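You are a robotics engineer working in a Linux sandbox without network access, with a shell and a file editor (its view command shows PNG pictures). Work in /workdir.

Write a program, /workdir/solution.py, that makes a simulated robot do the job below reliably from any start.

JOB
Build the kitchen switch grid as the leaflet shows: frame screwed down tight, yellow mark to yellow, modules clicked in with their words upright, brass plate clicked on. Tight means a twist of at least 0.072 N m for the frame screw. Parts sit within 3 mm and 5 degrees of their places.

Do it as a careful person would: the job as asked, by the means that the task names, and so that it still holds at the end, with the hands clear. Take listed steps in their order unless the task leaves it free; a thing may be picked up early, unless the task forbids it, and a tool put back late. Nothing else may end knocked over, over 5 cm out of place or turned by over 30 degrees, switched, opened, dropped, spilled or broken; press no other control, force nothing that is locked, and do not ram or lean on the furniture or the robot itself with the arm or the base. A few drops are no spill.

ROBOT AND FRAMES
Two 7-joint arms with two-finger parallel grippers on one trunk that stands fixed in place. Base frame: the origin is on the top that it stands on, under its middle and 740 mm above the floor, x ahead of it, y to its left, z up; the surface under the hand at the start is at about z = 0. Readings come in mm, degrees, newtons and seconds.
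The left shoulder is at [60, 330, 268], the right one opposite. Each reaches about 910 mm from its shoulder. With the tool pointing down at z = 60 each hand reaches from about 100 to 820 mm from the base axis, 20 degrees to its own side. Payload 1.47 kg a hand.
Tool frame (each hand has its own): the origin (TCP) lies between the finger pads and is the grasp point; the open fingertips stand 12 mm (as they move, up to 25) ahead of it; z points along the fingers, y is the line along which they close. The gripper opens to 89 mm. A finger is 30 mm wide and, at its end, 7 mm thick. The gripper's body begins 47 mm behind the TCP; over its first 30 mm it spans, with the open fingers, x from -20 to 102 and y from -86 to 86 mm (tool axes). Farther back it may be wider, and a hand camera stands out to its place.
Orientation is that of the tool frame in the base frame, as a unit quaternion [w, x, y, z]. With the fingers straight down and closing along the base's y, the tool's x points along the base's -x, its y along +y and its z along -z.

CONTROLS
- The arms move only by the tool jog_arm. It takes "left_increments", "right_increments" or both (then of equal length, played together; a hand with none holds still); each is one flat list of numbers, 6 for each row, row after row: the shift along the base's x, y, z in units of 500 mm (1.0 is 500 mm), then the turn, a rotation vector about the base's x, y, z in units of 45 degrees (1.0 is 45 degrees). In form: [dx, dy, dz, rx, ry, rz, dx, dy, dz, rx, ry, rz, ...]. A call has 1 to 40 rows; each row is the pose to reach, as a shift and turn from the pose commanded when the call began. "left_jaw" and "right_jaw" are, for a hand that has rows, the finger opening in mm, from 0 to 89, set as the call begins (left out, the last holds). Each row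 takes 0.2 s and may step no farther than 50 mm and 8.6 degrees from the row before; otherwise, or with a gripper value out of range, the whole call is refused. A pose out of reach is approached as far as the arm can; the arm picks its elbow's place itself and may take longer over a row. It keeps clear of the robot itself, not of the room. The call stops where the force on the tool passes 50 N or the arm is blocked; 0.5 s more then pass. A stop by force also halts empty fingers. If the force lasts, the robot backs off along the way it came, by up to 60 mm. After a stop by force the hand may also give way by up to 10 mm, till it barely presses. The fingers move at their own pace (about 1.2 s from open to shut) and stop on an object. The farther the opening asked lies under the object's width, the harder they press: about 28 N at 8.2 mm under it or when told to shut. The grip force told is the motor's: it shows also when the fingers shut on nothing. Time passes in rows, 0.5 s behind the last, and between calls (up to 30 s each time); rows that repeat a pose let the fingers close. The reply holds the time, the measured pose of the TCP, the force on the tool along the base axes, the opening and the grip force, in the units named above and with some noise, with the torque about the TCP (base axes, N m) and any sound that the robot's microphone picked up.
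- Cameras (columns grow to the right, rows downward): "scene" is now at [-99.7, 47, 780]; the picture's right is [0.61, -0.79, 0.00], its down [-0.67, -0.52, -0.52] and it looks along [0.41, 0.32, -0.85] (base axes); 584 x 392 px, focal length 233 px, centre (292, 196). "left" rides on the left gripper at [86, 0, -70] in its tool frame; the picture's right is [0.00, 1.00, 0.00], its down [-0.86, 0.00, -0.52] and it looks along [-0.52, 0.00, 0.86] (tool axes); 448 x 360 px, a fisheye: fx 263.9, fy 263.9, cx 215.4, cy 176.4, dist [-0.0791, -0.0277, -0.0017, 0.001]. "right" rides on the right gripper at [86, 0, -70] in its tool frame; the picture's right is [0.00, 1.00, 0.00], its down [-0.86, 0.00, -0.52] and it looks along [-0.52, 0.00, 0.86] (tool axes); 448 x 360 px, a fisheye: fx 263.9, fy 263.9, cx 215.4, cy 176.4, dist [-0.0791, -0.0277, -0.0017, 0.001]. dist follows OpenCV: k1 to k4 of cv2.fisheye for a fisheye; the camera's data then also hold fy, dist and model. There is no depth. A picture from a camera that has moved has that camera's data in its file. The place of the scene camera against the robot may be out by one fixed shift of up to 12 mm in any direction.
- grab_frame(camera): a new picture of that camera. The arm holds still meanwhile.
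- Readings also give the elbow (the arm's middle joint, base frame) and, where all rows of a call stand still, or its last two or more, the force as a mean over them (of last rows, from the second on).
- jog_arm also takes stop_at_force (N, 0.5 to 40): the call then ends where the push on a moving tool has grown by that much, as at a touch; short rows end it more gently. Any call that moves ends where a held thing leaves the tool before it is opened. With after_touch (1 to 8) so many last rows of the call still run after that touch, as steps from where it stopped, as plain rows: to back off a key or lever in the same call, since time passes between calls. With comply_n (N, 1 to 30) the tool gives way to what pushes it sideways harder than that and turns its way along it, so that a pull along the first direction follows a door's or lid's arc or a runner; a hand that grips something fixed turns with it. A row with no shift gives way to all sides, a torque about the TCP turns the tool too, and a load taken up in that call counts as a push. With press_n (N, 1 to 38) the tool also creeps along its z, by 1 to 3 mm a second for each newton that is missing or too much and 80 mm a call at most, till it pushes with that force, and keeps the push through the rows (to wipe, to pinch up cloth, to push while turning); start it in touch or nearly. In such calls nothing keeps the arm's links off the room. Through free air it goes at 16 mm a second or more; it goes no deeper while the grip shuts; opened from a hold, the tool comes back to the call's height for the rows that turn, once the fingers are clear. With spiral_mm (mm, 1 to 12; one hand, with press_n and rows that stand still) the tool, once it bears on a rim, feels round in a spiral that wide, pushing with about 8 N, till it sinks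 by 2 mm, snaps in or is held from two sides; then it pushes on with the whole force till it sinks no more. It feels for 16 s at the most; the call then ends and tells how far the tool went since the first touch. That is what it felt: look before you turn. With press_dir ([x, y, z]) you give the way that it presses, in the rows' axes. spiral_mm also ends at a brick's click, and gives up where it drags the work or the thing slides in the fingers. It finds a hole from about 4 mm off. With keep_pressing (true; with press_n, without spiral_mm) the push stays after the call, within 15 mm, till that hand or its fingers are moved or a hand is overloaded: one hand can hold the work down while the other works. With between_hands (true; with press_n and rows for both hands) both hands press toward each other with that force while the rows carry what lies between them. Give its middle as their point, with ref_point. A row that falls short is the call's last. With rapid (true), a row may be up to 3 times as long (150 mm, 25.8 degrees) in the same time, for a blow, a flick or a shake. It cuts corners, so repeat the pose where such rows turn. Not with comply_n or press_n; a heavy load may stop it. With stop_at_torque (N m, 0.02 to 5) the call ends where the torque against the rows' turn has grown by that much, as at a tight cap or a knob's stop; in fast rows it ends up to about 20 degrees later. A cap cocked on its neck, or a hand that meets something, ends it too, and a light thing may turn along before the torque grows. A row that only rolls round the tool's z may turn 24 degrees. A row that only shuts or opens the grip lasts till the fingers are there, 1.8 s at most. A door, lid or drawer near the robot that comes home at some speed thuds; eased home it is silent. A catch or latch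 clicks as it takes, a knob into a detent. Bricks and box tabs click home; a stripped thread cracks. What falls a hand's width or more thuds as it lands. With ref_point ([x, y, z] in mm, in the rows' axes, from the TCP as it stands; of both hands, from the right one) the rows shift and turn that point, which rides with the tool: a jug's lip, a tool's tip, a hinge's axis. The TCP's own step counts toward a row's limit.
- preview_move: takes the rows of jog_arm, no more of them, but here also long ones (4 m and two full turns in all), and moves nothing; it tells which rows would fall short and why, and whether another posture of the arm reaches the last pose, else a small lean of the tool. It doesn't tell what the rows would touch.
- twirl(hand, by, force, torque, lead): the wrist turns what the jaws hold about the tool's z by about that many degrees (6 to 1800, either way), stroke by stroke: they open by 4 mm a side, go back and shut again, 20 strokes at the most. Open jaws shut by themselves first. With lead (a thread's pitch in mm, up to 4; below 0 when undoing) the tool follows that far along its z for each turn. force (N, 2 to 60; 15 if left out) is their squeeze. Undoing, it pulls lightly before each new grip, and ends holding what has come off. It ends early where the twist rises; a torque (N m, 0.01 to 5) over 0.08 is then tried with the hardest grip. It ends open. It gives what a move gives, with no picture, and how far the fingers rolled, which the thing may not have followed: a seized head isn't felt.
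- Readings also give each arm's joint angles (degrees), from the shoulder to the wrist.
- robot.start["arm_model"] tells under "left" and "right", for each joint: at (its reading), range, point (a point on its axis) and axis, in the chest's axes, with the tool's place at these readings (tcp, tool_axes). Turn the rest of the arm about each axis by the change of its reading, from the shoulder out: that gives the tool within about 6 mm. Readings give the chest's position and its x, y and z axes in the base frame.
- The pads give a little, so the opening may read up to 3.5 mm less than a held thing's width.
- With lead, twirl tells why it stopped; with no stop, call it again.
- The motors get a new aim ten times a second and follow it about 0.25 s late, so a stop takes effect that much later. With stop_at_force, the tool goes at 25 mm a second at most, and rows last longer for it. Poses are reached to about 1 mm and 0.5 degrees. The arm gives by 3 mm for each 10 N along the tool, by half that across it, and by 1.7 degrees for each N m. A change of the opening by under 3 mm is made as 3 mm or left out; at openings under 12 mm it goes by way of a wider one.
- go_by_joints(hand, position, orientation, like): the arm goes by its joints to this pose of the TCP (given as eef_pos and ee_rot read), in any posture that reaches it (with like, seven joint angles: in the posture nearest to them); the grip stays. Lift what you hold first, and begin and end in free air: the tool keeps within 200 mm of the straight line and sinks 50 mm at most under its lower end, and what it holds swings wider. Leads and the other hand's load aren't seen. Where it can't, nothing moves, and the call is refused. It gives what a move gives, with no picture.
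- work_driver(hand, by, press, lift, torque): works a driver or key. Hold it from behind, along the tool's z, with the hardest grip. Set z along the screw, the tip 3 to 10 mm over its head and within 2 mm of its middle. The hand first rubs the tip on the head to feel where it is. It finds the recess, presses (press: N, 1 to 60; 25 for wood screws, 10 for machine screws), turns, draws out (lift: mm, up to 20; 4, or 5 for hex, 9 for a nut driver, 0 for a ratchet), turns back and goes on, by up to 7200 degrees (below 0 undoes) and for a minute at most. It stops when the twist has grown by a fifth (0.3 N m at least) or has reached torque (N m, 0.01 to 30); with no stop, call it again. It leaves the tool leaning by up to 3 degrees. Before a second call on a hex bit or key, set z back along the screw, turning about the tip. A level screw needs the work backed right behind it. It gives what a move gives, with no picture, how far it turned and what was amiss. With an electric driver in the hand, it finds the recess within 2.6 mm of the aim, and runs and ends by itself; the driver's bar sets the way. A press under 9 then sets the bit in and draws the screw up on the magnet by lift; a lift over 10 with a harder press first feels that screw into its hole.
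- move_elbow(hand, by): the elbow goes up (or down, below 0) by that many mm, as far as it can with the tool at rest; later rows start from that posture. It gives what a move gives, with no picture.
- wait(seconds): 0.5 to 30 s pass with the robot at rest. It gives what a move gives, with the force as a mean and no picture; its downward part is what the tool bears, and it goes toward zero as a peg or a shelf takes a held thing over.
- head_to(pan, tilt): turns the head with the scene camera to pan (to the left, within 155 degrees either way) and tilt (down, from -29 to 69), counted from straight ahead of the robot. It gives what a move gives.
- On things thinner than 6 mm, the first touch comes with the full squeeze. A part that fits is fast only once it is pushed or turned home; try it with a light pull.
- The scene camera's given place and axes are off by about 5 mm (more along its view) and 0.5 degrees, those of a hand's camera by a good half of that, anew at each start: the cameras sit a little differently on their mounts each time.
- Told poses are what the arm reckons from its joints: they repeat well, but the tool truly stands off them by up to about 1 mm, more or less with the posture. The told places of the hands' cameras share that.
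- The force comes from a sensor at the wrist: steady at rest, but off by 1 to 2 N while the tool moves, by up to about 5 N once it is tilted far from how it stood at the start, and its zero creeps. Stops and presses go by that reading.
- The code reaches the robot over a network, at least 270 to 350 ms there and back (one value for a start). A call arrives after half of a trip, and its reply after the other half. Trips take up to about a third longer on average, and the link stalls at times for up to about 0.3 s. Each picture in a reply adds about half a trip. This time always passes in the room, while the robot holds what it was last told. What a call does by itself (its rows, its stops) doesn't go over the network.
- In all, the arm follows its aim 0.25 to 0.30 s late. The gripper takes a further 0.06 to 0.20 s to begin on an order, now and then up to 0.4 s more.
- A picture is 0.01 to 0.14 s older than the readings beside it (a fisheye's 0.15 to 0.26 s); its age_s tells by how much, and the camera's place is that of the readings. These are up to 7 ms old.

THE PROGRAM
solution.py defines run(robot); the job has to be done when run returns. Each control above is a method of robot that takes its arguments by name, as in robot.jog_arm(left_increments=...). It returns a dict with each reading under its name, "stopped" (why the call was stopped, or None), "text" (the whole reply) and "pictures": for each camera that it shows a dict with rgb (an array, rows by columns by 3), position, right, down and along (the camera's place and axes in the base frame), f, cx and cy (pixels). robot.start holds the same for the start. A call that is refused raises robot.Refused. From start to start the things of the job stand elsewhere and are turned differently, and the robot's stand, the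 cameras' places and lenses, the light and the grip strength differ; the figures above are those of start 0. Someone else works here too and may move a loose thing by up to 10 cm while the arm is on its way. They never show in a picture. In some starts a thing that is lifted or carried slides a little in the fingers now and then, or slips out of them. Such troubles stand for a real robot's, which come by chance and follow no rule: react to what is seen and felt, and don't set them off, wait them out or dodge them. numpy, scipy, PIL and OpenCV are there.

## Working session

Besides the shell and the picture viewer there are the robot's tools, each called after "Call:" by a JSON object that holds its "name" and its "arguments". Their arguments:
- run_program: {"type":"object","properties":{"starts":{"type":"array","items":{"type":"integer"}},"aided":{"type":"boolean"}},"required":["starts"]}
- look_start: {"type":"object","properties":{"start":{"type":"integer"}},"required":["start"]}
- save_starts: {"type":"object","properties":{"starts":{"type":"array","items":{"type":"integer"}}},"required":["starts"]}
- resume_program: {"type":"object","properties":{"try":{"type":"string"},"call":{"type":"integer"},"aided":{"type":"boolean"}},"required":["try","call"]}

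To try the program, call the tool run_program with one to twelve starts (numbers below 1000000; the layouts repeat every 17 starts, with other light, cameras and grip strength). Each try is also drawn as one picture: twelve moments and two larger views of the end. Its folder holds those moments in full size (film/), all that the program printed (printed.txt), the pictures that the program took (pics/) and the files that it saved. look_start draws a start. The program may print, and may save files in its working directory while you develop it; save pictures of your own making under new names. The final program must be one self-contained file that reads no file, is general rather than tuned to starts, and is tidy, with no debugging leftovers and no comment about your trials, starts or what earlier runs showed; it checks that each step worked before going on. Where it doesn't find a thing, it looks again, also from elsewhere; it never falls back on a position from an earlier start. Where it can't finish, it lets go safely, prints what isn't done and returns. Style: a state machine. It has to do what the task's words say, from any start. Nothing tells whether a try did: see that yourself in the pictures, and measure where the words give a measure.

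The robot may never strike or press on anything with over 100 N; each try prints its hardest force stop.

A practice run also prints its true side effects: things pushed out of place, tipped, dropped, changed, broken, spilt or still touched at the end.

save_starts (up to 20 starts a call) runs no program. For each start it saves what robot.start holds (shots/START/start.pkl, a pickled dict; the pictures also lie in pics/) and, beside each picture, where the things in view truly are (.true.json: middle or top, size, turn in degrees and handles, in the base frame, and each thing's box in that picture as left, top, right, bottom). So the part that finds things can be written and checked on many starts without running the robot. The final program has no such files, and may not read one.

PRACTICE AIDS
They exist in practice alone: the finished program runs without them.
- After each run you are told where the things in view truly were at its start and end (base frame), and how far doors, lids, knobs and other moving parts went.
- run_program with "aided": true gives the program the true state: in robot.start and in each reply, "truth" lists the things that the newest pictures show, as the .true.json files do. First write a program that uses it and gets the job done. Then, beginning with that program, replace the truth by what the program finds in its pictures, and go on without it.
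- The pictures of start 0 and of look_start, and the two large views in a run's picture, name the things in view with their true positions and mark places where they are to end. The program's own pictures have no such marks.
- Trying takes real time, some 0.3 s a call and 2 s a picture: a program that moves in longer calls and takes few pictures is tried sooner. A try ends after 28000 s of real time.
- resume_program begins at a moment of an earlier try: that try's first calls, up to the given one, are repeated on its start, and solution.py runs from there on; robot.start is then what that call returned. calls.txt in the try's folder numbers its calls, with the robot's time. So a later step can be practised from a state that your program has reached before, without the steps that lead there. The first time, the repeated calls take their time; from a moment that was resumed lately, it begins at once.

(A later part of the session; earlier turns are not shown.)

```bash
cd /workdir; cat src/s50*.py
```

```text
# ---------------------------------------------------------------- finding and measuring things

LOOKS = np.array([0, 60, -60, 110, -110, 180])    # the headings from which a hand looks at the table


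def tint(log_rgb):
    return log_rgb @ np.array([(1 / 3, 1, 0), (1 / 3, -1, 1), (1 / 3, 0, -1)], np.float32)


def closeness(log_rgb, colour):
    return np.exp(-(((tint(log_rgb) - colour[0]) / colour[1]) ** 2).sum(-1)).astype(np.float32)


def best_views(views, point, count):
    """The nearest views that show the point."""
    showing = [view for view in views if view.sees(point[None])[0]]
    return sorted(showing, key=lambda view: np.linalg.norm(view.eye - point))[:count]


def yellowness(views, T, point):
    """How much yellower a thing is at a point than at the opposite one: above 0 at its yellow mark."""
    yellow = []
    for side in (T, T @ turn(Z, 180)):
        spots = apply(side, [np.add(point, (x, y, 0)) for x in range(-26, 27, 4) for y in (-3, 0, 3)])
        tones = [np.log(sample(view.image, view.project(spots[view.sees(spots)])))
                 for view in best_views(views, apply(side, point), 3)]
        yellow.append(np.median(tint(np.concatenate(tones))[:, 2]) if tones else None)
    return 0.0 if None in yellow else yellow[0] - yellow[1]


def word_below(module, view, T):
    """Above 0 if a module's word is upright: the print is then at the lower end and the boss at the upper."""
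    def patch(xs, ys):
        return sample(view.image, view.project(apply(T, [[(x, y, 12.5) for x in xs] for y in ys])))

    ink, boss = [], []
    raised = span(-3, 3, 0.5) - 1.5 * np.sign(apply(inverse(T), view.eye)[0])
    for end in (-1, 1):
        row = patch(span(-7, 7, 0.35), end * span(9.5, 12.5, 0.5)).mean((0, 2))
        ink.append(np.median(np.abs(2 * row[3:-3] - row[6:] - row[:-6])) + 0.05)
        boss.append(np.median(tint(np.log(patch(raised, end * span(5.5, 7, 0.5)))), (0, 1)))
    return np.log(ink[0] / ink[1]) + (boss[1] - boss[0]) @ module.boss


def red_ends(views, T):
    """From 0 to 1: how clearly the driver's handle shows red at an end and not in its middle."""
    points = apply(T, np.outer([108, 116, 150, 165, 194, 199], Z))
    reds = [tint(np.log(sample(view.image, view.project(points))))[:, 1].reshape(3, 2).mean(1)
            for view in views if view.sees(points).all()]
    return np.interp(max((max(red[::2]) - red[1] for red in reds), default=1), (0.15, 0.35), (0, 1))


def screw_likeness(table, yaws):
    """For each yaw, how well a lying screw fits each place of a map: it is bluer than wood, and its head glints."""
    usual = cv2.medianBlur(np.uint8(np.clip(128 + 100 * table.colour, 0, 255)), int(17 / table.cell) | 1)
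    detail = table.colour - (np.float32(usual) - 128) / 100
    light, blue = detail.mean(2), np.maximum(detail[..., 2] - detail[..., 0], 0)
    steel = np.tanh(np.hypot(blue / 0.13, np.maximum(light / 0.8, -light / 1.3)))
    glint = np.tanh(np.maximum(light, 0) / 0.5) * np.tanh(blue / 0.05)
    xs = table.cell * span(-(25 // table.cell), 25 // table.cell, 1)
    grid = np.dstack(np.meshgrid(xs, xs)) @ table.axes[:, :2].T
    likes = []
    for yaw in yaws:
        along, across, _ = turn(Z, yaw)[:3, :3].T
        x, y, head = grid @ along, grid @ across, np.linalg.norm(grid - 10.2 * along - 4.2 * table.slant, axis=2)
        body = np.maximum(3.8 - head, 2 - np.hypot(x - np.clip(x, -10, 8), y))
        window = np.hypot((x - 1) / 25, y / 10) < 1
        window = window / window.sum()
        match = spread = norm = 0
        for seen, depth, weight in ((steel, body, 1), (glint, 2.6 - head, 0.5)):
            wanted = np.tanh(depth / (0.8 + table.cell / 2))
            wanted -= (wanted * window).sum()
            match += weight * cv2.filter2D(seen, -1, wanted * window)
            spread += weight * (cv2.filter2D(seen ** 2, -1, window) - cv2.filter2D(seen, -1, window) ** 2)
            norm += weight * (wanted ** 2 * window).sum()
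        if table.cell < 1:    # from close by, what does not glint anywhere is rather a shadow
            match *= 0.6 + 0.4 * np.tanh(cv2.dilate(glint, np.uint8(body > 0)) / 0.1)
        likes.append(np.float32(match / np.sqrt(norm * (spread + 0.02))))
    return np.array(likes)


def lying_poses(kind, views, point, radius, floors):
    """How a thing may lie whose patch of colour is near the point, as (likeness, pose, rest)."""
    results = []
    for floor, (rank, rest) in itertools.product(floors, enumerate(kind.rests)):
        middle = apply(rest.pose, (0, 0, kind.middle))
        poses = [flat(*point[:2], yaw, floor) @ shift(-middle[0], -middle[1]) @ rest.pose
                 for yaw in range(0, rest.period, 4 if kind.size > 60 else 12)]
        like, T = search(kind.shape, views, poses, radius, 3, freedoms(4, 4, 0.3, 0, 0, 6, axes=rest.pose[:3, :3].T))
        results.append((like - 0.06 * (rank > 0), T, rest))
        leaning = fit(kind.shape, views, T, freedoms(5, 5, 8, 6, 6, 6), (8, 6, 4, 3, 2, 1.5))
        if np.hypot(*turn_between(T, leaning)[:2]) > 4:
            results.append((likeness(kind.shape, views, leaning)[0] - 0.06 * (rank > 0) - 0.12, leaning, rest))
    return results


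def nearest_rest(T):
    """Of a module's two like poses and of its ways of lying, the pair that agrees best in what is up."""
    return max(itertools.product((T, T @ turn(Z, 180)), MODULE.rests), key=lambda pair: pair[0][2, :3] @ pair[1].pose[2, :3])


def eye_on(point, distance, yaw, tilt):
    """The tool pose from which the hand's camera looks at a point."""
    T = down((0, 0, 0), yaw, tilt)
    return pose(point - apply(T @ CAMERA, (0, 0, distance))) @ T


class Bench:
    """What is known about the table and the things on it, and the ways to look at them."""

    def __init__(self, rig, things):
        self.rig, self.room, self.things = rig, rig.room, things
        self.box = self.leaflet = self.frame = None
        self.block = Thing('block', BLOCK, WOOD)
        foot = [slab(66, 36, 0, 24), slab(36, 66, 0, 24), slab(55, 55, 0, 24), ((-100, -25, 0), (0, 25, 50))]
        for hand in HANDS:
            self.room.put(hand + ' foot', pose(rig.arms[hand].foot), foot)
        self.room.put('post', pose(), [slab(42, 42, 0, 40)])

    def snap(self, camera):
        return View(self.rig, camera, self.rig.call('grab_frame', camera=camera)['pictures'][camera])

    def look(self, point, distance, tilt=-28, yaws=LOOKS, hands=None):
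        """A list with one picture of the point, or an empty one if no hand gets there."""
        for hand in hands or self.rig.nearer_first(point):
            try:
                self.rig.reach(hand, [[eye_on(point, distance, yaw, tilt)] for yaw in yaws], 89, gap=25)
            except Refusal:
                continue
            if self.rig.width(hand) < 80:
                self.rig.jaws(hand, 89)
            return [self.snap(hand)]
        return []

    # -- the fixed things

    def set_box(self, T):
        self.box = flat(*T[:2, 3], heading(T[:3, 0]), np.clip(T[2, 3], -1, 1))
        self.room.put('box', self.box, [BOARD] + BOX_BODY)
        self.room.put('bolts', self.box, BOLTS)

    def set_leaflet(self, T):
        self.leaflet = T
        self.room.put('leaflet', T @ LEAFLET_SLOPE, [((-220, -5, -120), (220, 315, 5))])
        wall = max(apply(inverse(self.box), T[:3, 3])[1] + 235, 420)
        self.room.put('wall', self.box, [((-1500, wall, 0), (1500, wall + 400, 1500))])

    def spot_box(self, view):
        """Find the box and the leaflet behind it in a picture of the head camera."""
        along = view.pose[:3, 2]
        middle = view.eye - along * view.eye[2] / along[2]
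        like, T = search(BOX, [view], [flat(*middle[:2], yaw) for yaw in range(0, 360, 10)], 200, 8,
                         freedoms(8, 8, 5, 0, 0, 5), 8)
        ends = [flat(*T[:2, 3], heading(T[:3, 0]) + yaw) for yaw in (0, 180)]    # from afar they look alike
        leaflets = [search(LEAFLET, [view], [end @ flat(130, 200, yaw) for yaw in range(-12, 13, 3)], 150, 10,
                           freedoms(10, 10, 0, 0, 0, 3)) for end in ends]
        i = int(leaflets[1][0] > leaflets[0][0])
        self.set_box(ends[i])
        self.set_leaflet(leaflets[i][1])
        return like > 0.36 and leaflets[i][0] > max(0.35, leaflets[1 - i][0] + 0.1)

    def calibrate(self, views):
        """Find how the hand cameras sit on their mounts, from pictures of the box and the open fingers."""
        def place(x):
            for hand, twist in zip(HANDS, x[4:].reshape(2, 6)):
                self.rig.mounts[hand] = nudge(twist * (2, 2, 3, 0.2, 0.2, 0.2))
            return [box @ nudge(x[:4] @ freedoms(10, 10, 0.4, 0, 0, 3))] * len(views) \
                + [view.tools[view.camera] for view in views]

        def fingers(*_):
            return OPEN_FINGERS.marks[:, :3], OPEN_FINGERS.marks[:, 3:]

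        near = best_views(views, apply(self.box, (0, 0, 40)), 6)
        box = search(BOX, near, [flat(*self.box[:2, 3], heading(self.box[:3, 0]) + yaw) for yaw in (0, 180)],
                     24, 4, LEVEL)[1]
        if yellowness(views, box, BOX_MARK) < 0:
            box = box @ turn(Z, 180)
        box = adjust([(view, BOX.edges) for view in views] + [(view, fingers) for view in views],
                     place, 16, (14, 10, 6, 4, 2.5, 1.5, 1.5))[0]
        if likeness(BOX, near, box)[0] < 0.5:
            raise Trouble('the box does not show where it was expected')
        self.set_box(box)

    # -- the loose things

    def lay(self, thing, T, rest=None):
        thing.pose, thing.rest, thing.last = T, rest, apply(T, (0, 0, thing.kind.middle))
        self.room.put(thing.name, T, thing.kind.bulk)
        if thing.kind in PANELS and thing.home is None and T[2, 3] > 25:
            self.room.put(thing.name + ' rest', flat(*T[:2, 3], heading(T[:3, 0])), BATTENS)

    def forget(self, thing):
        thing.pose = None
        self.room.drop(thing.name)

    def sweep(self, offset=0):
        """Pictures of the whole table; an offset gives others than the first time."""
        views = []
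        for column, x in enumerate((-290, -80, 130, 340)):
            for y in (-210, -30, 150)[::1 if column % 2 else -1]:
                point = apply(self.box, (x + offset, y - abs(offset) / 2, 0))
                views += self.look(point, 310, yaws=LOOKS + offset)
        return views

    def chart(self, views, level, floors=(), around=None, size=170):
        T, halves = (self.box @ shift(50, -30), (540, 350)) if around is None else (shift(*around[:2]), (size, size))
        return TableMap(views, self.room, floors, T @ shift(z=level), *halves, 1.5 if level < 5 else 3)

    @staticmethod
    def floors(thing):
        return [name for name in FLOORS if not name.startswith(thing.name)]

    def vacant(self, thing, table):
        """Where on a map a thing may lie; the bare table is likelier than the top of something."""
        gaps = [self.room.distance(table.points + (height - thing.kind.level) * Z, (thing.name + ' rest',))
                for height in (3, thing.kind.level)]
        return (np.min(gaps, 0) > 2) * (table.weight > 0.02) * np.where(table.floor, 0.85, 1)

    def lying_screws(self, thing, tables, step, where=1):
        """The places where a screw shows best on some maps of one patch, as (likeness, pose, rest)."""
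        table, rest, yaws = tables[-1], SCREW.rests[0], range(0, 360, step)
        likes = np.mean([screw_likeness(each, yaws) for each in tables], 0)
        middle = apply(rest.pose, (0, 0, SCREW.middle))
        return [(like, flat(*table.points[i][:2], yaws[likes[:, i[0], i[1]].argmax()], table.floor[i])
                 @ shift(-middle[0]) @ rest.pose, rest)
                for like, i in table.peaks(likes.max(0) * self.vacant(thing, table) * where, 6, 20)]

    def settle(self, thing, views, point, radius):
        """How a thing lies near a point, on the table or on whatever else is there; gives (likeness, pose, rest)."""
        kind = thing.kind
        if kind is SCREW:
            middle = shift(*point[:2], SCREW.level)
            tables = [TableMap([view], self.room, FLOORS, middle, 36, 36, 0.75) for view in views]
            near = np.linalg.norm((tables[0].points - point)[..., :2], axis=2) < 16
            return self.lying_screws(thing, tables, 5, near)[0]
        if kind is MODULE and self.frame is not None:
            views = [view.hide(self.frame, [*self.assembly()[0].solids, slab(73, 73, -44, -1.5)]) for view in views]
        around = point + kind.spot * np.array([0 * X, X, -X, Y, -Y])
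        floors = [self.room.height(around, names) for names in (self.floors(thing), ['box'])]
        sight = (views[0].eye - point) / (views[0].eye - point)[2]
        results = [(*self.weigh(thing, views, like, T, sight), rest)
                   for like, T, rest in lying_poses(kind, views, point, radius, np.unique(np.round(floors)))]
        if kind.falls and thing.home is not None and max(result[0] for result in results) < kind.sure + 0.25:
            small = kind is MODULE
            like, T = search(kind.shape, views, self.propped(thing, point, sight), 12 if small else max(radius, 20),
                             3 if small else 5, freedoms(5, 5, 10, 8, 8, 5), 16, wider=(10, 8, 6)[2 * small:])
            T, rest = nearest_rest(T) if small else (T, kind.rests[-1])
            results.append((*self.weigh(thing, views, like - 0.08, T, sight), rest))
        return max(results, key=lambda result: result[0])

    def weigh(self, thing, views, like, T, sight):
        """Raise a pose out of the table along the line of sight; doubt it in the board or on another of its kind."""
        if thing.kind is DRIVER:
            like *= 0.3 + 0.7 * red_ends(views, T)
        sunk = max(0.0, -apply(T, thing.kind.shape.marks[:, :3])[:, 2].min())
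        T = pose(sunk * sight) @ T
        in_board = apply(inverse(self.box) @ T, thing.kind.shape.marks[:, :3])
        in_board = np.minimum(in_board - BOARD[0], BOARD[1] - in_board).min(1).max()
        taken = any(other is not thing and other.kind is thing.kind and other.pose is not None
                    and np.linalg.norm(other.last - apply(T, (0, 0, thing.kind.middle))) < 18 for other in self.things)
        return like * (not taken) * np.interp(max(sunk / 3, in_board), (3, 12), (1, 0)), T

    def propped(self, thing, point, sight):
        """The poses of a large thing that has fallen onto or against something and shows at the point."""
        kind, poses = thing.kind, []
        hull = [p for low, high in kind.bulk
                for p in itertools.product(*(np.linspace(a, b, 2 + int(b - a) // 16) for a, b in zip(low, high)))]
        for fall in kind.falls:
            T = pose(point) @ fall @ shift(z=-kind.middle)
            points = apply(T, hull)
            lifts = [(self.room.height(points, self.floors(thing) + self.built()) - points[:, 2]).max()]
            if kind is DRIVER and T[2, 2] > STEEP:
                lifts.append(23 - T[2, 3])    # its tip stands in the box, through a window
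            if kind is MODULE and self.room.height(point, ['frame']) > 50:
                lifts = [FRAME_HEIGHT + 12 - point[2]] + [lift for lift in lifts if lift + point[2] > FRAME_HEIGHT + 24]
            poses += [pose(lift * sight) @ T for lift in lifts]
        return poses

    def candidates(self, thing, views, table):
        """Likely poses of a thing, the best first, as (score, pose, rest)."""
        kind, found = thing.kind, []
        if kind is SCREW:
            return [entry for entry in self.lying_screws(thing, [table], 15) if entry[0] > 0.6 * kind.sure]
        alike, size = closeness(table.colour, thing.colour) * self.vacant(thing, table), kind.spot / table.cell
        peaks = table.peaks(blur(alike, 0.6 * size) - blur(alike, 1.8 * size), 4, 2.5 * kind.spot + 10)
        for merit, i in peaks:
            near = best_views(views, table.points[i], 3)
            if near and merit > max(0.1, 0.35 * peaks[0][0]):
                like, T, rest = self.settle(thing, near, table.points[i], max(7, 0.8 * kind.spot))
                if kind is FRAME and yellowness(views, T, FRAME_MARK) < 0:
                    T = T @ turn(Z, 180)
                if like > 0.5 * kind.sure:
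                    found.append((merit * min(like, 2 * kind.sure), T, rest))
        return sorted(found, key=lambda entry: -entry[0])

    def survey(self, views):
        """Note where all things lie, the large and the plainly coloured ones first."""
        self.set_leaflet(search(LEAFLET, best_views(views, apply(self.leaflet, (0, 10, 15)), 5) or views,
                                [self.leaflet], 20, 5, freedoms(5, 5, 0, 0, 0, 1))[1])
        tables = {}
        for thing in sorted(self.things + [self.block],
                            key=lambda thing: (-thing.kind.spot, thing.colour in (WHITE, BEIGE))):
            level = thing.kind.level
            if level not in tables:
                tables[level] = self.chart(views, level)
            for _, T, rest in self.candidates(thing, views, tables[level])[:1]:
                self.lay(thing, T, rest)

    def confirm(self, thing, views, strict=True):
        """Measure a lying thing anew from close by; tells whether it is still about there."""
        before = thing.pose
        self.forget(thing)
        like, T, rest = self.settle(thing, views, thing.last, 9) if views else (0, None, None)
        if like < thing.kind.sure * (1 if strict else 0.7):
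            return False
        if rest.period == 180 and apart(T, before)[1] > 90:
            T = T @ turn(Z, 180)
        if thing.kind is FRAME and yellowness(views, T, FRAME_MARK) < -0.2:
            T = T @ turn(Z, 180)
        self.lay(thing, T, rest)
        return True

    def find(self, thing):
        """Look for a thing: around where it was last, from two sides, then twice over the whole table.

        What shows at a doubted place is passed over till the last look.
        """
        searches, more = [(None, 0), (None, 70)], 80 * (thing.kind is DRIVER)    # it falls far, or stands up high
        if thing.last is not None and not thing.doubted(thing.last):
            searches = [(thing.last * (1, 1, 0), 0), (thing.last * (1, 1, 0), 120)] + searches
        for count, (around, offset) in enumerate(searches, 1):
            views = self.sweep(offset) if around is None else self.look(around, 300 + more, yaws=LOOKS + offset)
            table = self.chart(views, thing.kind.level, self.floors(thing), around, 170 + more)
            found = [(T, rest) for _, T, rest in self.candidates(thing, views, table)
                     if count == len(searches) or not thing.doubted(apply(T, (0, 0, thing.kind.middle)))]
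            for T, rest in found[:3]:
                self.lay(thing, T, rest)
                distance = min(240, 130 + 1.5 * thing.kind.size)
                close = self.look(thing.last, distance, -10) or self.look(thing.last, 260, 0)
                if self.confirm(thing, close):
                    self.review(thing, close + best_views(views, thing.last, 1))
                    return
        raise Trouble(f'the {thing.name} is nowhere to be seen')

    def review(self, fallen, views):
        """Note anew how the small things lie that a fallen one may have knocked."""
        for thing in self.things + [self.block]:
            if thing is not fallen and thing.kind in (MODULE, BLOCK) and thing.rest and thing.pose is not None \
                    and np.linalg.norm(thing.last - fallen.last) < 60 + fallen.kind.size:
                known = thing.pose, thing.rest
                if not self.confirm(thing, views):
                    found = self.candidates(thing, views, self.chart(views, thing.kind.level, (), thing.last, 100))
                    self.lay(thing, *(found[0][1:] if found else known))

    def see_seated(self, thing, hand):
        """Check from above that the frame or the plate is at its seat; gives its pose."""
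        seat = self.seats(thing.kind, thing.seat)[0]
        for look in (lambda: [self.snap(hand)], lambda: self.look(seat[:3, 3], 240, -10, (90, -90, 45, -45))):
            views = look()
            T = fit(thing.kind.shape, views, seat, freedoms(2, 2, 1, 1, 1, 1), (6, 3, 2, 1.5)) if views else seat
            if likeness(thing.kind.shape, views, T)[0] > thing.kind.sure and np.less(apart(T, seat), (3.5, 2)).all():
                return flat(*T[:2, 3], heading(T[:3, 0]), seat[2, 3])
        raise Trouble(f'the {thing.name} does not sit in its place')

    # -- held things

    def built(self):
        """The names of what belongs to the assembly."""
        return ['box', 'bolts'] + [thing.name for thing in self.things if thing.pose is not None and thing.rest is None]

    def seats(self, kind, seat):
        """The poses in which a thing of this kind is at its seat."""
        base = self.box @ shift(z=FRAME_HEIGHT) if self.frame is None else self.frame
        yaws = {FRAME: (0,), MODULE: (0,), PLATE: (0, 180)}.get(kind, range(0, 360, 30))
        return [base @ flat(*seat[:2], yaw, seat[2]) for yaw in yaws]

    def assembly(self):
        """The edges of what has been built so far, and their pose."""
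        if self.frame is None:
            return BOX, self.box
        modules = [thing for thing in self.things if thing.kind is MODULE]
        solids = [(np.add(low, thing.seat), np.add(high, thing.seat))
                  for thing in modules if thing.done for low, high in MODULE.bulk[1:3]]
        lines = outline(-73, 73, -73, 73, 0) + box_lines(solids) \
            + windows(10.8, 18.3, 0, [thing.seat[:2] for thing in modules if not thing.done])
        holes = [(*thing.seat, 2.5) for thing in self.things if thing.kind is SCREW and not thing.done]
        return Shape(4, lines, holes, solids=solids), self.frame

    def measure_held(self, thing, views, over_assembly):
        """Measure how a thing lies in the hand, whose own picture comes first.

        Each arm's reckoning is a little off.  Gives, for each view, the pose that takes true places
        to the places as that arm reckons them; without the assembly to go by, the holder's count as true.
        """
        kind, tool = thing.kind, views[0].tools[thing.hand]
        pivot = tool @ shift(z=finger_reach(thing.grip.width) - 5)
        held = inverse(pivot) @ tool @ thing.in_hand
        shape, base = self.assembly()
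        free = freedoms(1.5, 0.3, 1.5, 1.5 if kind.spot > 30 else 0.4, 2, 0.4)

        def refine(slide):
            T = pivot @ nudge(slide) @ held
            sights = [(view, kind.shape.edges) for view in views]
            sights += [(view.hide(T, kind.bulk), shape.edges) for view in views if over_assembly]

            def errors(x):
                twists = x[6:].reshape(-1, 6) * (1, 1, 0.7, 0.1, 0.1, 0.25)
                return [pose(T[:3, 3]) @ nudge(twist * (over_assembly or i > 0)) @ pose(-T[:3, 3])
                        for i, twist in enumerate(twists)]

            def place(x):
                offs = errors(x)
                true = inverse(offs[0]) @ pivot @ nudge(slide + x[:6] @ free) @ held
                return [off @ true for off in offs] + [off @ base for off in offs if over_assembly]

            poses = adjust(sights, place, 6 + 6 * len(views), (4, 3, 2, 1.5, 1.5))
            return max(likeness(kind.shape, [view], T)[0] for view, T in zip(views, poses)) \
                + np.mean([likeness(kind.shape, [view], T)[0] for view, T in zip(views, poses)]), poses

        like, poses = refine(np.zeros(6))
        if kind is not SCREW or over_assembly and thing.misses:    # a screw is too small to be sought without need
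            pitches = span(-14, 14, 2) if kind.spot > 15 else span(-24, 24, 6)
            T = search(kind.shape, views, [pivot @ turn(Y, pitch) @ held for pitch in pitches], 9, 1.5,
                       freedoms(2, 1, 2, 0.5, 4, 0.5, axes=held[:3, :3].T), plane=(tool[:3, 0], tool[:3, 2]))[1]
            slid = inverse(pivot) @ T @ inverse(held)
            other = refine(np.array([slid[0, 3], 0, slid[2, 3], 0, turn_between(pose(), slid)[1], 0]))
            if other[0] > like + 0.2:
                like, poses = other
        if like < 0.5 * kind.sure and kind is not SCREW:
            raise Trouble(f'the {thing.name} does not show in the {thing.hand} hand')
        thing.in_hand = inverse(tool) @ poses[0]
        return [T @ inverse(base) for T in poses[len(views):]] if over_assembly else \
            [T @ inverse(poses[0]) for T in poses]
```

```bash
cd /workdir; cat src/s60*.py
```

```text
# ---------------------------------------------------------------- picking up, passing and putting down

RAKE = 60.0        # how far a thing that is hemmed in gets pushed
HOVER = 75.0       # how far back along the fingers a hand stands to look before it takes a thing
MEETINGS = [(x, y, z, yaw) for z in (150, 200, 260) for yaw in (0, 25, -25, 50, -50)
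            for x, y in ((280, 0), (360, 0), (300, 100), (300, -100), (220, 0), (190, 0), (240, 70), (240, -70))]


def approach(tool):
    return [tool @ shift(z=-back) for back in (HOVER, 25, 0)]


def homes(tool):
    """The poses in which a tool is back in its place, the nearest first."""
    centre = apply(tool.home, DRIVER_CENTRE)
    offsets = [0 * X] + [radius * turn(Z, way)[:3, 0] for radius in (15, 30) for way in range(0, 360, 45)]
    return [pose(centre + offset) @ turn(Z, yaw) @ pose(-centre) @ tool.home
            for yaw in (0, 15, -15) for offset in offsets]


def pushes(point, level, push):
    """Runs of shut fingers that come down to a level at about this point and then make a level push."""
    tool, side = point * (1, 1, 0) + (level + finger_reach(0)) * Z, np.cross(Z, unit(push))
    starts = [down(tool + aside * side, heading(push) + yaw)
              for aside in (0, 5, -5, 10, -10, 13, -13) for yaw in (90, -90, 0, 180) if abs(aside) < 6 or yaw % 180]
    return [[shift(z=60) @ T, T, pose(push / 2) @ T, pose(push) @ T] for T in starts]


def hands_gap(tool, opening, other_tool, other_opening):
    """The gap between two hands; their bodies and cameras get a wider berth than their fingers."""
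    (a, ra), (b, rb) = ((apply(T, balls[:, :3]), balls[:, 3] + 7 * (balls[:, 3] > 13))
                        for T, balls in ((tool, hand_balls(opening)), (other_tool, hand_balls(other_opening))))
    return ball_gap(a, ra, b, rb)


class Hands:
    """Plans and makes the grips that bring a thing from the table into the hand that fits it."""

    def __init__(self, rig, bench):
        self.rig, self.bench = rig, bench

    # -- planning

    def options(self, thing, T, grips, hands=HANDS):
        """The grips that a hand can make on a thing at pose T, the easiest first: (hand, grip, postures)."""
        found = []
        for hand, opening in itertools.product(hands, sorted({grip.opening for grip in grips})):
            group = [grip for grip in grips if grip.opening == opening]
            runs, worths = self.rig.postures(hand, [approach(T @ grip.tool) for grip in group], opening,
                                             (thing.name, thing.name + ' rest'), gap=1.0, loaded=False)
            stretch = abs(np.linalg.norm(T[:3, 3] - self.rig.arms[hand].foot) - 380) / 100
            found += [(grip.cost + stretch + max(0, 14 - worth), hand, grip, run)
                      for grip, run, worth in zip(group, runs, worths) if worth > 0]
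        return [entry[1:] for entry in sorted(found, key=lambda entry: entry[0])]

    def can_fit(self, thing, hand, grip):
        for place in SCREW_SEATS if thing.kind is DRIVER else [thing.seat]:
            runs = [[shift(z=z) @ seat @ grip.tool for z in (80, -12)] for seat in self.bench.seats(thing.kind, place)]
            if self.rig.postures(hand, runs, grip.width, self.bench.built() + [thing.name], loaded=False)[1].max() <= 0:
                return False
        return True

    def can_put_back(self, tool, hand, grip):
        runs = [approach(T @ grip.tool) for T in homes(tool)]
        return self.rig.postures(hand, runs, grip.opening, (tool.name,), gap=1.0, loaded=False)[1].max() > 3

    def meeting(self, thing, giver, tool, width, takes):
        """How the other hand can take over from this grip: (its grip, the postures of both), or None."""
        rig, taker, balls = self.rig, OTHER[giver], filling(thing.kind.bulk)
        for take in takes:
            if min(hands_gap(tool, width, take.tool, opening) for opening in (take.width, take.opening)) < 0.5:
                continue
            up, across = -unit(tool[:3, 2] + take.tool[:3, 2]), unit(tool[:3, 2] - take.tool[:3, 2])
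            level = turn(Z, 180 * (giver == 'left')) @ pose(axes=[np.cross(across, up), across, up]) \
                @ pose(-(tool[:3, 3] + take.tool[:3, 3]) / 2)
            poses, risks = [], []
            for x, y, z, yaw in MEETINGS:
                T = flat(x, y, yaw, z) @ level
                centres = apply(T, balls[:, :3])
                if (np.minimum(rig.room.distance(centres, (thing.name,)), centres[:, 2]) - balls[:, 3]).min() > 45:
                    poses.append(T)
                    below = np.array([x, y, 15.0])
                    risks.append(max(0, 50 - rig.room.distance(below, (thing.name,))) / 30 + z / 100
                                 + 12 * over_pit(self.bench.box, below))
            gives, worth = rig.postures(giver, [approach(T @ tool)[::-2] for T in poses], width, gap=25, loaded=False)
            comes, more = rig.postures(taker, [approach(T @ take.tool)[::2] for T in poses], take.opening, gap=25)
            worth = np.minimum(np.minimum(worth, more), 12)
            for i in np.argsort(risks - worth, kind='stable')[:15]:    # low and over the bare table, if it may be
                if worth[i] > 0 and rig.arm_gap(taker, comes[i, 0], gives[i, 0], take.opening)[0] > SELF_GAP:
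                    return take, gives[i], comes[i]
        return None

    def takes(self, thing, hand, use):
        """The grips by which this hand may take the thing over, to 'fit' it or to 'pass' it back to the table."""
        if use == 'pass':
            return sorted((grip for grip in thing.kind.rests[0].grips if grip.use == 'pass'),
                          key=lambda grip: (not self.can_put_back(thing, hand, grip), grip.cost))
        return [grip for grip in thing.kind.holds if self.can_fit(thing, hand, grip)]

    def leads_on(self, thing, hand, grip):
        """Whether the job can go on from this grip without putting the thing down again."""
        if thing.done:
            return self.can_put_back(thing, hand, grip)
        if grip.use == 'fit':
            return self.can_fit(thing, hand, grip)
        return grip.use == 'pass' and bool(
            self.meeting(thing, hand, grip.tool, grip.width, self.takes(thing, OTHER[hand], 'fit')))

    def ranked(self, thing):
        """Grips on a lying thing, first the untried ones that lead on: (hand, grip, postures, whether it leads on)."""
        later, last = [], []
        for hand, grip, run in self.options(thing, thing.pose, thing.rest.grips):
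            if any(tried[:2] == (hand, grip) and np.linalg.norm(tried[2] - thing.last) < 12 for tried in thing.failed):
                last.append((hand, grip, run, False))
            elif self.leads_on(thing, hand, grip):
                yield hand, grip, run, True
            else:
                later.append((hand, grip, run, False))
        yield from later + last

    def free_poses(self, thing, rest):
        """Poses on the bare table where there is room around the thing and both hands reach it."""
        points = apply(self.bench.box, list(itertools.product(span(-300, 400, 25), span(-240, 120, 24), [10])))
        feet = np.array([np.linalg.norm(points - arm.foot, axis=1) for arm in self.rig.arms.values()])
        merit = np.min([self.rig.room.distance(points, (thing.name,)) - thing.kind.size, (feet.min(0) - 200) / 1.5,
                        (np.linalg.norm(points, axis=1) - 120) / 1.5, (700 - feet.max(0)) / 1.5], 0)
        merit[np.linalg.norm((points - thing.last)[:, :2], axis=1) < 30] = -999    # there it lay badly
        middle, poses = apply(rest.pose, (0, 0, thing.kind.middle)), []
        for _ in range(8):
            spot = points[merit.argmax()]
            merit[np.linalg.norm(points - spot, axis=1) < 45] = -999
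            poses += [flat(*spot[:2], yaw) @ shift(-middle[0], -middle[1]) @ rest.pose
                      for yaw in (0, 45, -45, 90, -90, 135, -135, 180)]
        return poses

    # -- doing

    def hold(self, thing, hand, grip):
        thing.hand, thing.grip, thing.in_hand, thing.misses = hand, grip, inverse(grip.tool), 0
        balls = filling(thing.kind.bulk)
        self.rig.load[hand] = np.c_[apply(thing.in_hand, balls[:, :3]), balls[:, 3]]
        self.rig.pit[hand] = self.bench.box if thing.kind is SCREW else None
        self.bench.forget(thing)

    def holds(self, thing):
        return thing.hand is not None and self.rig.width(thing.hand) > max(2.0, thing.grip.width - 8)

    def check_hold(self, thing):
        if not self.holds(thing):
            raise Trouble(f'the {thing.name} has slipped out of the fingers')

    def let_go(self, thing, opening=None):
        hand, thing.hand = thing.hand, None
        thing.last = apply(self.rig.tool(hand) @ thing.in_hand, (0, 0, thing.kind.middle))
        self.rig.load[hand] = self.rig.pit[hand] = None
        self.rig.jaws(hand, opening or thing.grip.opening)

    def withdraw(self, hand, by=HOVER):
        self.rig.move(hand, self.rig.tool(hand) @ shift(z=-by), 20)

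    def close_on(self, thing, hand, grip, tries=1):
        """Shut the fingers; tells whether they hold the thing as planned, and not just somehow.

        Too wide or too narrow a hold tells that they are in too far or not far enough.
        """
        for left in reversed(range(tries)):
            width = self.rig.jaws(hand, 0)
            if abs(width - grip.width) < thing.kind.slack:
                return True
            if thing.hand is None and any(low < width < high for low, high in thing.kind.girths):
                return False
            self.rig.jaws(hand, grip.opening)
            if left:
                self.rig.touch(hand, self.rig.tool(hand) @ shift(z=2.5 * np.sign(grip.width - width)), 4)
        self.withdraw(hand)
        raise Trouble(f'the fingers close to {width:.1f} mm on the {thing.name}')

    def hover(self, thing):
        """Bring a hand over a lying thing, ready for the best grip that it can get to."""
        for hand, grip, run, leads_on in itertools.islice(self.ranked(thing), 8):
            try:
                self.rig.travel(hand, run, grip.opening)
            except Refusal:
                continue
            self.rig.jaws(hand, grip.opening)
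            if self.rig.allows(hand, thing.pose @ grip.tool):
                return hand, grip, leads_on
            thing.failed += ((hand, grip, thing.last),)
        raise HemmedIn(f'no hand gets at the {thing.name}')

    def pick(self, thing):
        rig, views = self.rig, []
        thing.tries += (thing.last,)
        for _ in range(4):
            hand, grip, leads_on = self.hover(thing)
            planned = thing.pose
            views.append(self.bench.snap(hand))
            if not self.bench.confirm(thing, views, strict=thing.tries_at(thing.last) < 2):
                raise Trouble(f'the {thing.name} is not where it was')
            if grip in thing.rest.grips and np.less(apart(planned, thing.pose), (20, 20)).all() \
                    and self.options(thing, thing.pose, [grip], (hand,)):
                break
        else:
            raise Trouble(f'the {thing.name} looks different each time')
        goal = thing.pose @ grip.tool
        thing.failed += ((hand, grip, thing.last),)
        if apart(planned, thing.pose)[0] > 3:
            rig.move(hand, goal @ shift(z=-HOVER))
        rig.move(hand, goal @ shift(z=-35))
        if thing.kind is SCREW:
            rig.touch(hand, goal @ shift(z=-8))
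            rig.touch(hand, goal @ shift(z=3), 2, 1)
        else:
            rig.touch(hand, goal)
        if rig.over(hand, goal) > 4:
            self.withdraw(hand)
            raise Trouble(f'the fingers land on something at the {thing.name}')
        leads_on &= self.close_on(thing, hand, grip)
        thing.home = thing.pose if thing.home is None else thing.home
        thing.tries = thing.failed = ()
        axis, tip = thing.pose[:3, 2], apply(inverse(self.bench.box), thing.pose[:3, 3])
        self.hold(thing, hand, grip if leads_on else replace(grip, use='shift', width=min(grip.width, rig.width(hand))))
        if thing.kind is DRIVER and axis[2] > STEEP and np.abs(tip[:2]).max() < 70:    # it may stick in a window
            rig.touch(hand, pose(85 * axis) @ goal, 15, 5)
            goal = rig.tool(hand)
        rig.move(hand, shift(z=25) @ goal @ shift(z=-45), 15)

    def hand_over(self, thing):
        """Pass a thing that was picked up on to the hand that fits it, or back again."""
        rig, bench, giver, taker = self.rig, self.bench, thing.hand, OTHER[thing.hand]
        takes = self.takes(thing, taker, 'pass' if thing.grip.use == 'fit' else 'fit')
        plan = self.meeting(thing, giver, inverse(thing.in_hand), thing.grip.width, takes)
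        if not plan:
            raise Askew(f'the hands cannot pass the {thing.name}')
        take, gives, comes = plan
        rig.jaws(taker, take.opening)
        rig.travel(giver, gives)
        rig.travel(taker, comes, together=True)
        self.check_hold(thing)
        off = bench.measure_held(thing, [bench.snap(giver), bench.snap(taker)], False)[1]
        if hands_gap(inverse(thing.in_hand), thing.grip.width, take.tool, take.width) < -1:
            raise Askew(f'the {thing.name} has slid in the fingers')
        goal = off @ rig.tool(giver) @ thing.in_hand @ take.tool
        rig.move(taker, goal @ shift(z=10 - HOVER))
        if rig.touch(taker, goal, 4, 4):
            rig.jog(taker, rig.tool(taker) @ shift(z=-2))
        if apart(goal, rig.tool(taker))[0] > 5:
            self.withdraw(taker)
            raise Trouble(f'the fingers meet something at the {thing.name}')
        self.close_on(thing, taker, take, tries=3)
        self.let_go(thing)
        self.hold(thing, taker, take)
        self.withdraw(giver)

    def put_down(self, thing, poses, rest):
        """Set a held thing down at the first of these poses that the hand reaches, and look how it lies."""
        rig, hand = self.rig, thing.hand
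        tools = [T @ inverse(thing.in_hand) for T in poses]
        i = rig.reach(hand, [[shift(z=25) @ T @ shift(z=-45), shift(z=15) @ T] for T in tools], thing.grip.opening,
                      (thing.name + ' rest',), gap=1.0)
        rig.move(hand, shift(z=15) @ tools[i])
        rig.touch(hand, shift(z=-6) @ tools[i], 2.5, 1.5)
        self.let_go(thing)
        self.bench.lay(thing, poses[i], rest)
        self.withdraw(hand)
        self.bench.confirm(thing, [self.bench.snap(hand)])

    def lower(self, thing):
        """Let a held thing down onto whatever is under it."""
        hand = thing.hand
        self.rig.touch(hand, shift(z=-self.rig.tool(hand)[2, 3]) @ self.rig.tool(hand), 3, 5)
        self.let_go(thing)
        self.withdraw(hand)

    def set_aside(self, thing):
        """Put a held thing down where it is easy to take."""
        rest = thing.rest
        if thing.kind is DRIVER:
            if thing.grip.use == 'fit':
                self.hand_over(thing)
        elif thing.grip.use == 'fit' or thing.kind in PANELS:
            rest = Rest(shift(z=-np.min(thing.kind.bulk, (0, 1))[2]), 360, [])
        poses = self.free_poses(thing, rest)
        if thing.kind in PANELS:
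            poses = [thing.home @ turn(Z, yaw) for yaw in range(0, 360, 90)] + poses
        self.put_down(thing, poses, rest)

    def rakes(self, thing, on_top):
        """For the freest ways out of where a thing lies: the runs of shut fingers from behind it or on top of it."""
        balls, room = filling(thing.kind.bulk), self.rig.room
        centres, radii = apply(thing.pose, balls[:, :3]), balls[:, 3]
        floor = room.height(thing.last, FLOORS)
        level = min((centres[:, 2] + radii).max(), thing.last[2] + 20) if on_top else floor + 1
        ways = np.array([(self.bench.box @ turn(Z, yaw))[:3, 0] for yaw in range(0, 360, 15)])
        paths = centres + np.outer(RAKE * span(0.2, 1, 0.2), ways).reshape(5, -1, 1, 3)
        gaps = (room.distance(paths, (thing.name,), floor + 3) - radii).min(2)
        for i in np.argsort(-np.minimum(gaps, 30).sum(0), kind='stable')[:16]:
            if gaps[:, i].min() > -3:
                in_line = np.abs((centres - thing.last) @ np.cross(Z, ways[i])) < 15 + radii
                back = 0 if on_top else 19 + (radii - (centres - thing.last) @ ways[i])[in_line].max()
                yield pushes(thing.last - back * ways[i], level, (back + RAKE) * ways[i])

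    def ready_to_push(self, thing, choices):
        """Bring shut fingers over the start of the first run that a hand can make; gives the hand, start and end."""
        rig = self.rig
        for runs, hand in ((runs, hand) for runs in choices for hand in rig.nearer_first(thing.last)):
            if rig.postures(hand, runs, 0, (thing.name,), gap=1.0)[1].max() > 0:
                rig.jaws(hand, 0)
                _, start, _, end = runs[rig.reach(hand, runs, 0, (thing.name,), gap=1.0)]
                rig.move(hand, shift(z=30) @ start)
                return hand, start, end
        raise Trouble(f'no hand can push the {thing.name}')

    def rake(self, thing):
        """Push or drag a small thing that the fingers cannot get round out into the open."""
        rig, on_top = self.rig, thing.tries_at(thing.last) >= 6
        choices = itertools.chain(self.rakes(thing, on_top), self.rakes(thing, not on_top))
        hand, start, end = self.ready_to_push(thing, choices)
        rig.touch(hand, shift(z=-15) @ start, 2, 1.5)
        rig.jog(hand, shift(z=rig.over(hand, end)) @ end, 4, press_n=2, stop_at_force=10)
        rig.ease(hand)
        self.withdraw(hand, 60)

    def push_off(self, panel):
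        """Push a leaning panel by its raised edge till it slides off what it leans on."""
        way = unit(panel.pose[:3, 2] * (1, 1, 0))
        back = 19 + ((panel.last - apply(panel.pose, panel.kind.shape.marks[:, :3])) @ way).max()
        level = self.rig.room.height(panel.last - np.outer(span(0, back, 1), way), self.bench.floors(panel)).max()
        hand, start, end = self.ready_to_push(panel, [pushes(panel.last - back * way, level + 1.5, 38 * way)])
        if not self.rig.touch(hand, start):
            self.rig.touch(hand, end, 12)
        self.withdraw(hand, 60)
```

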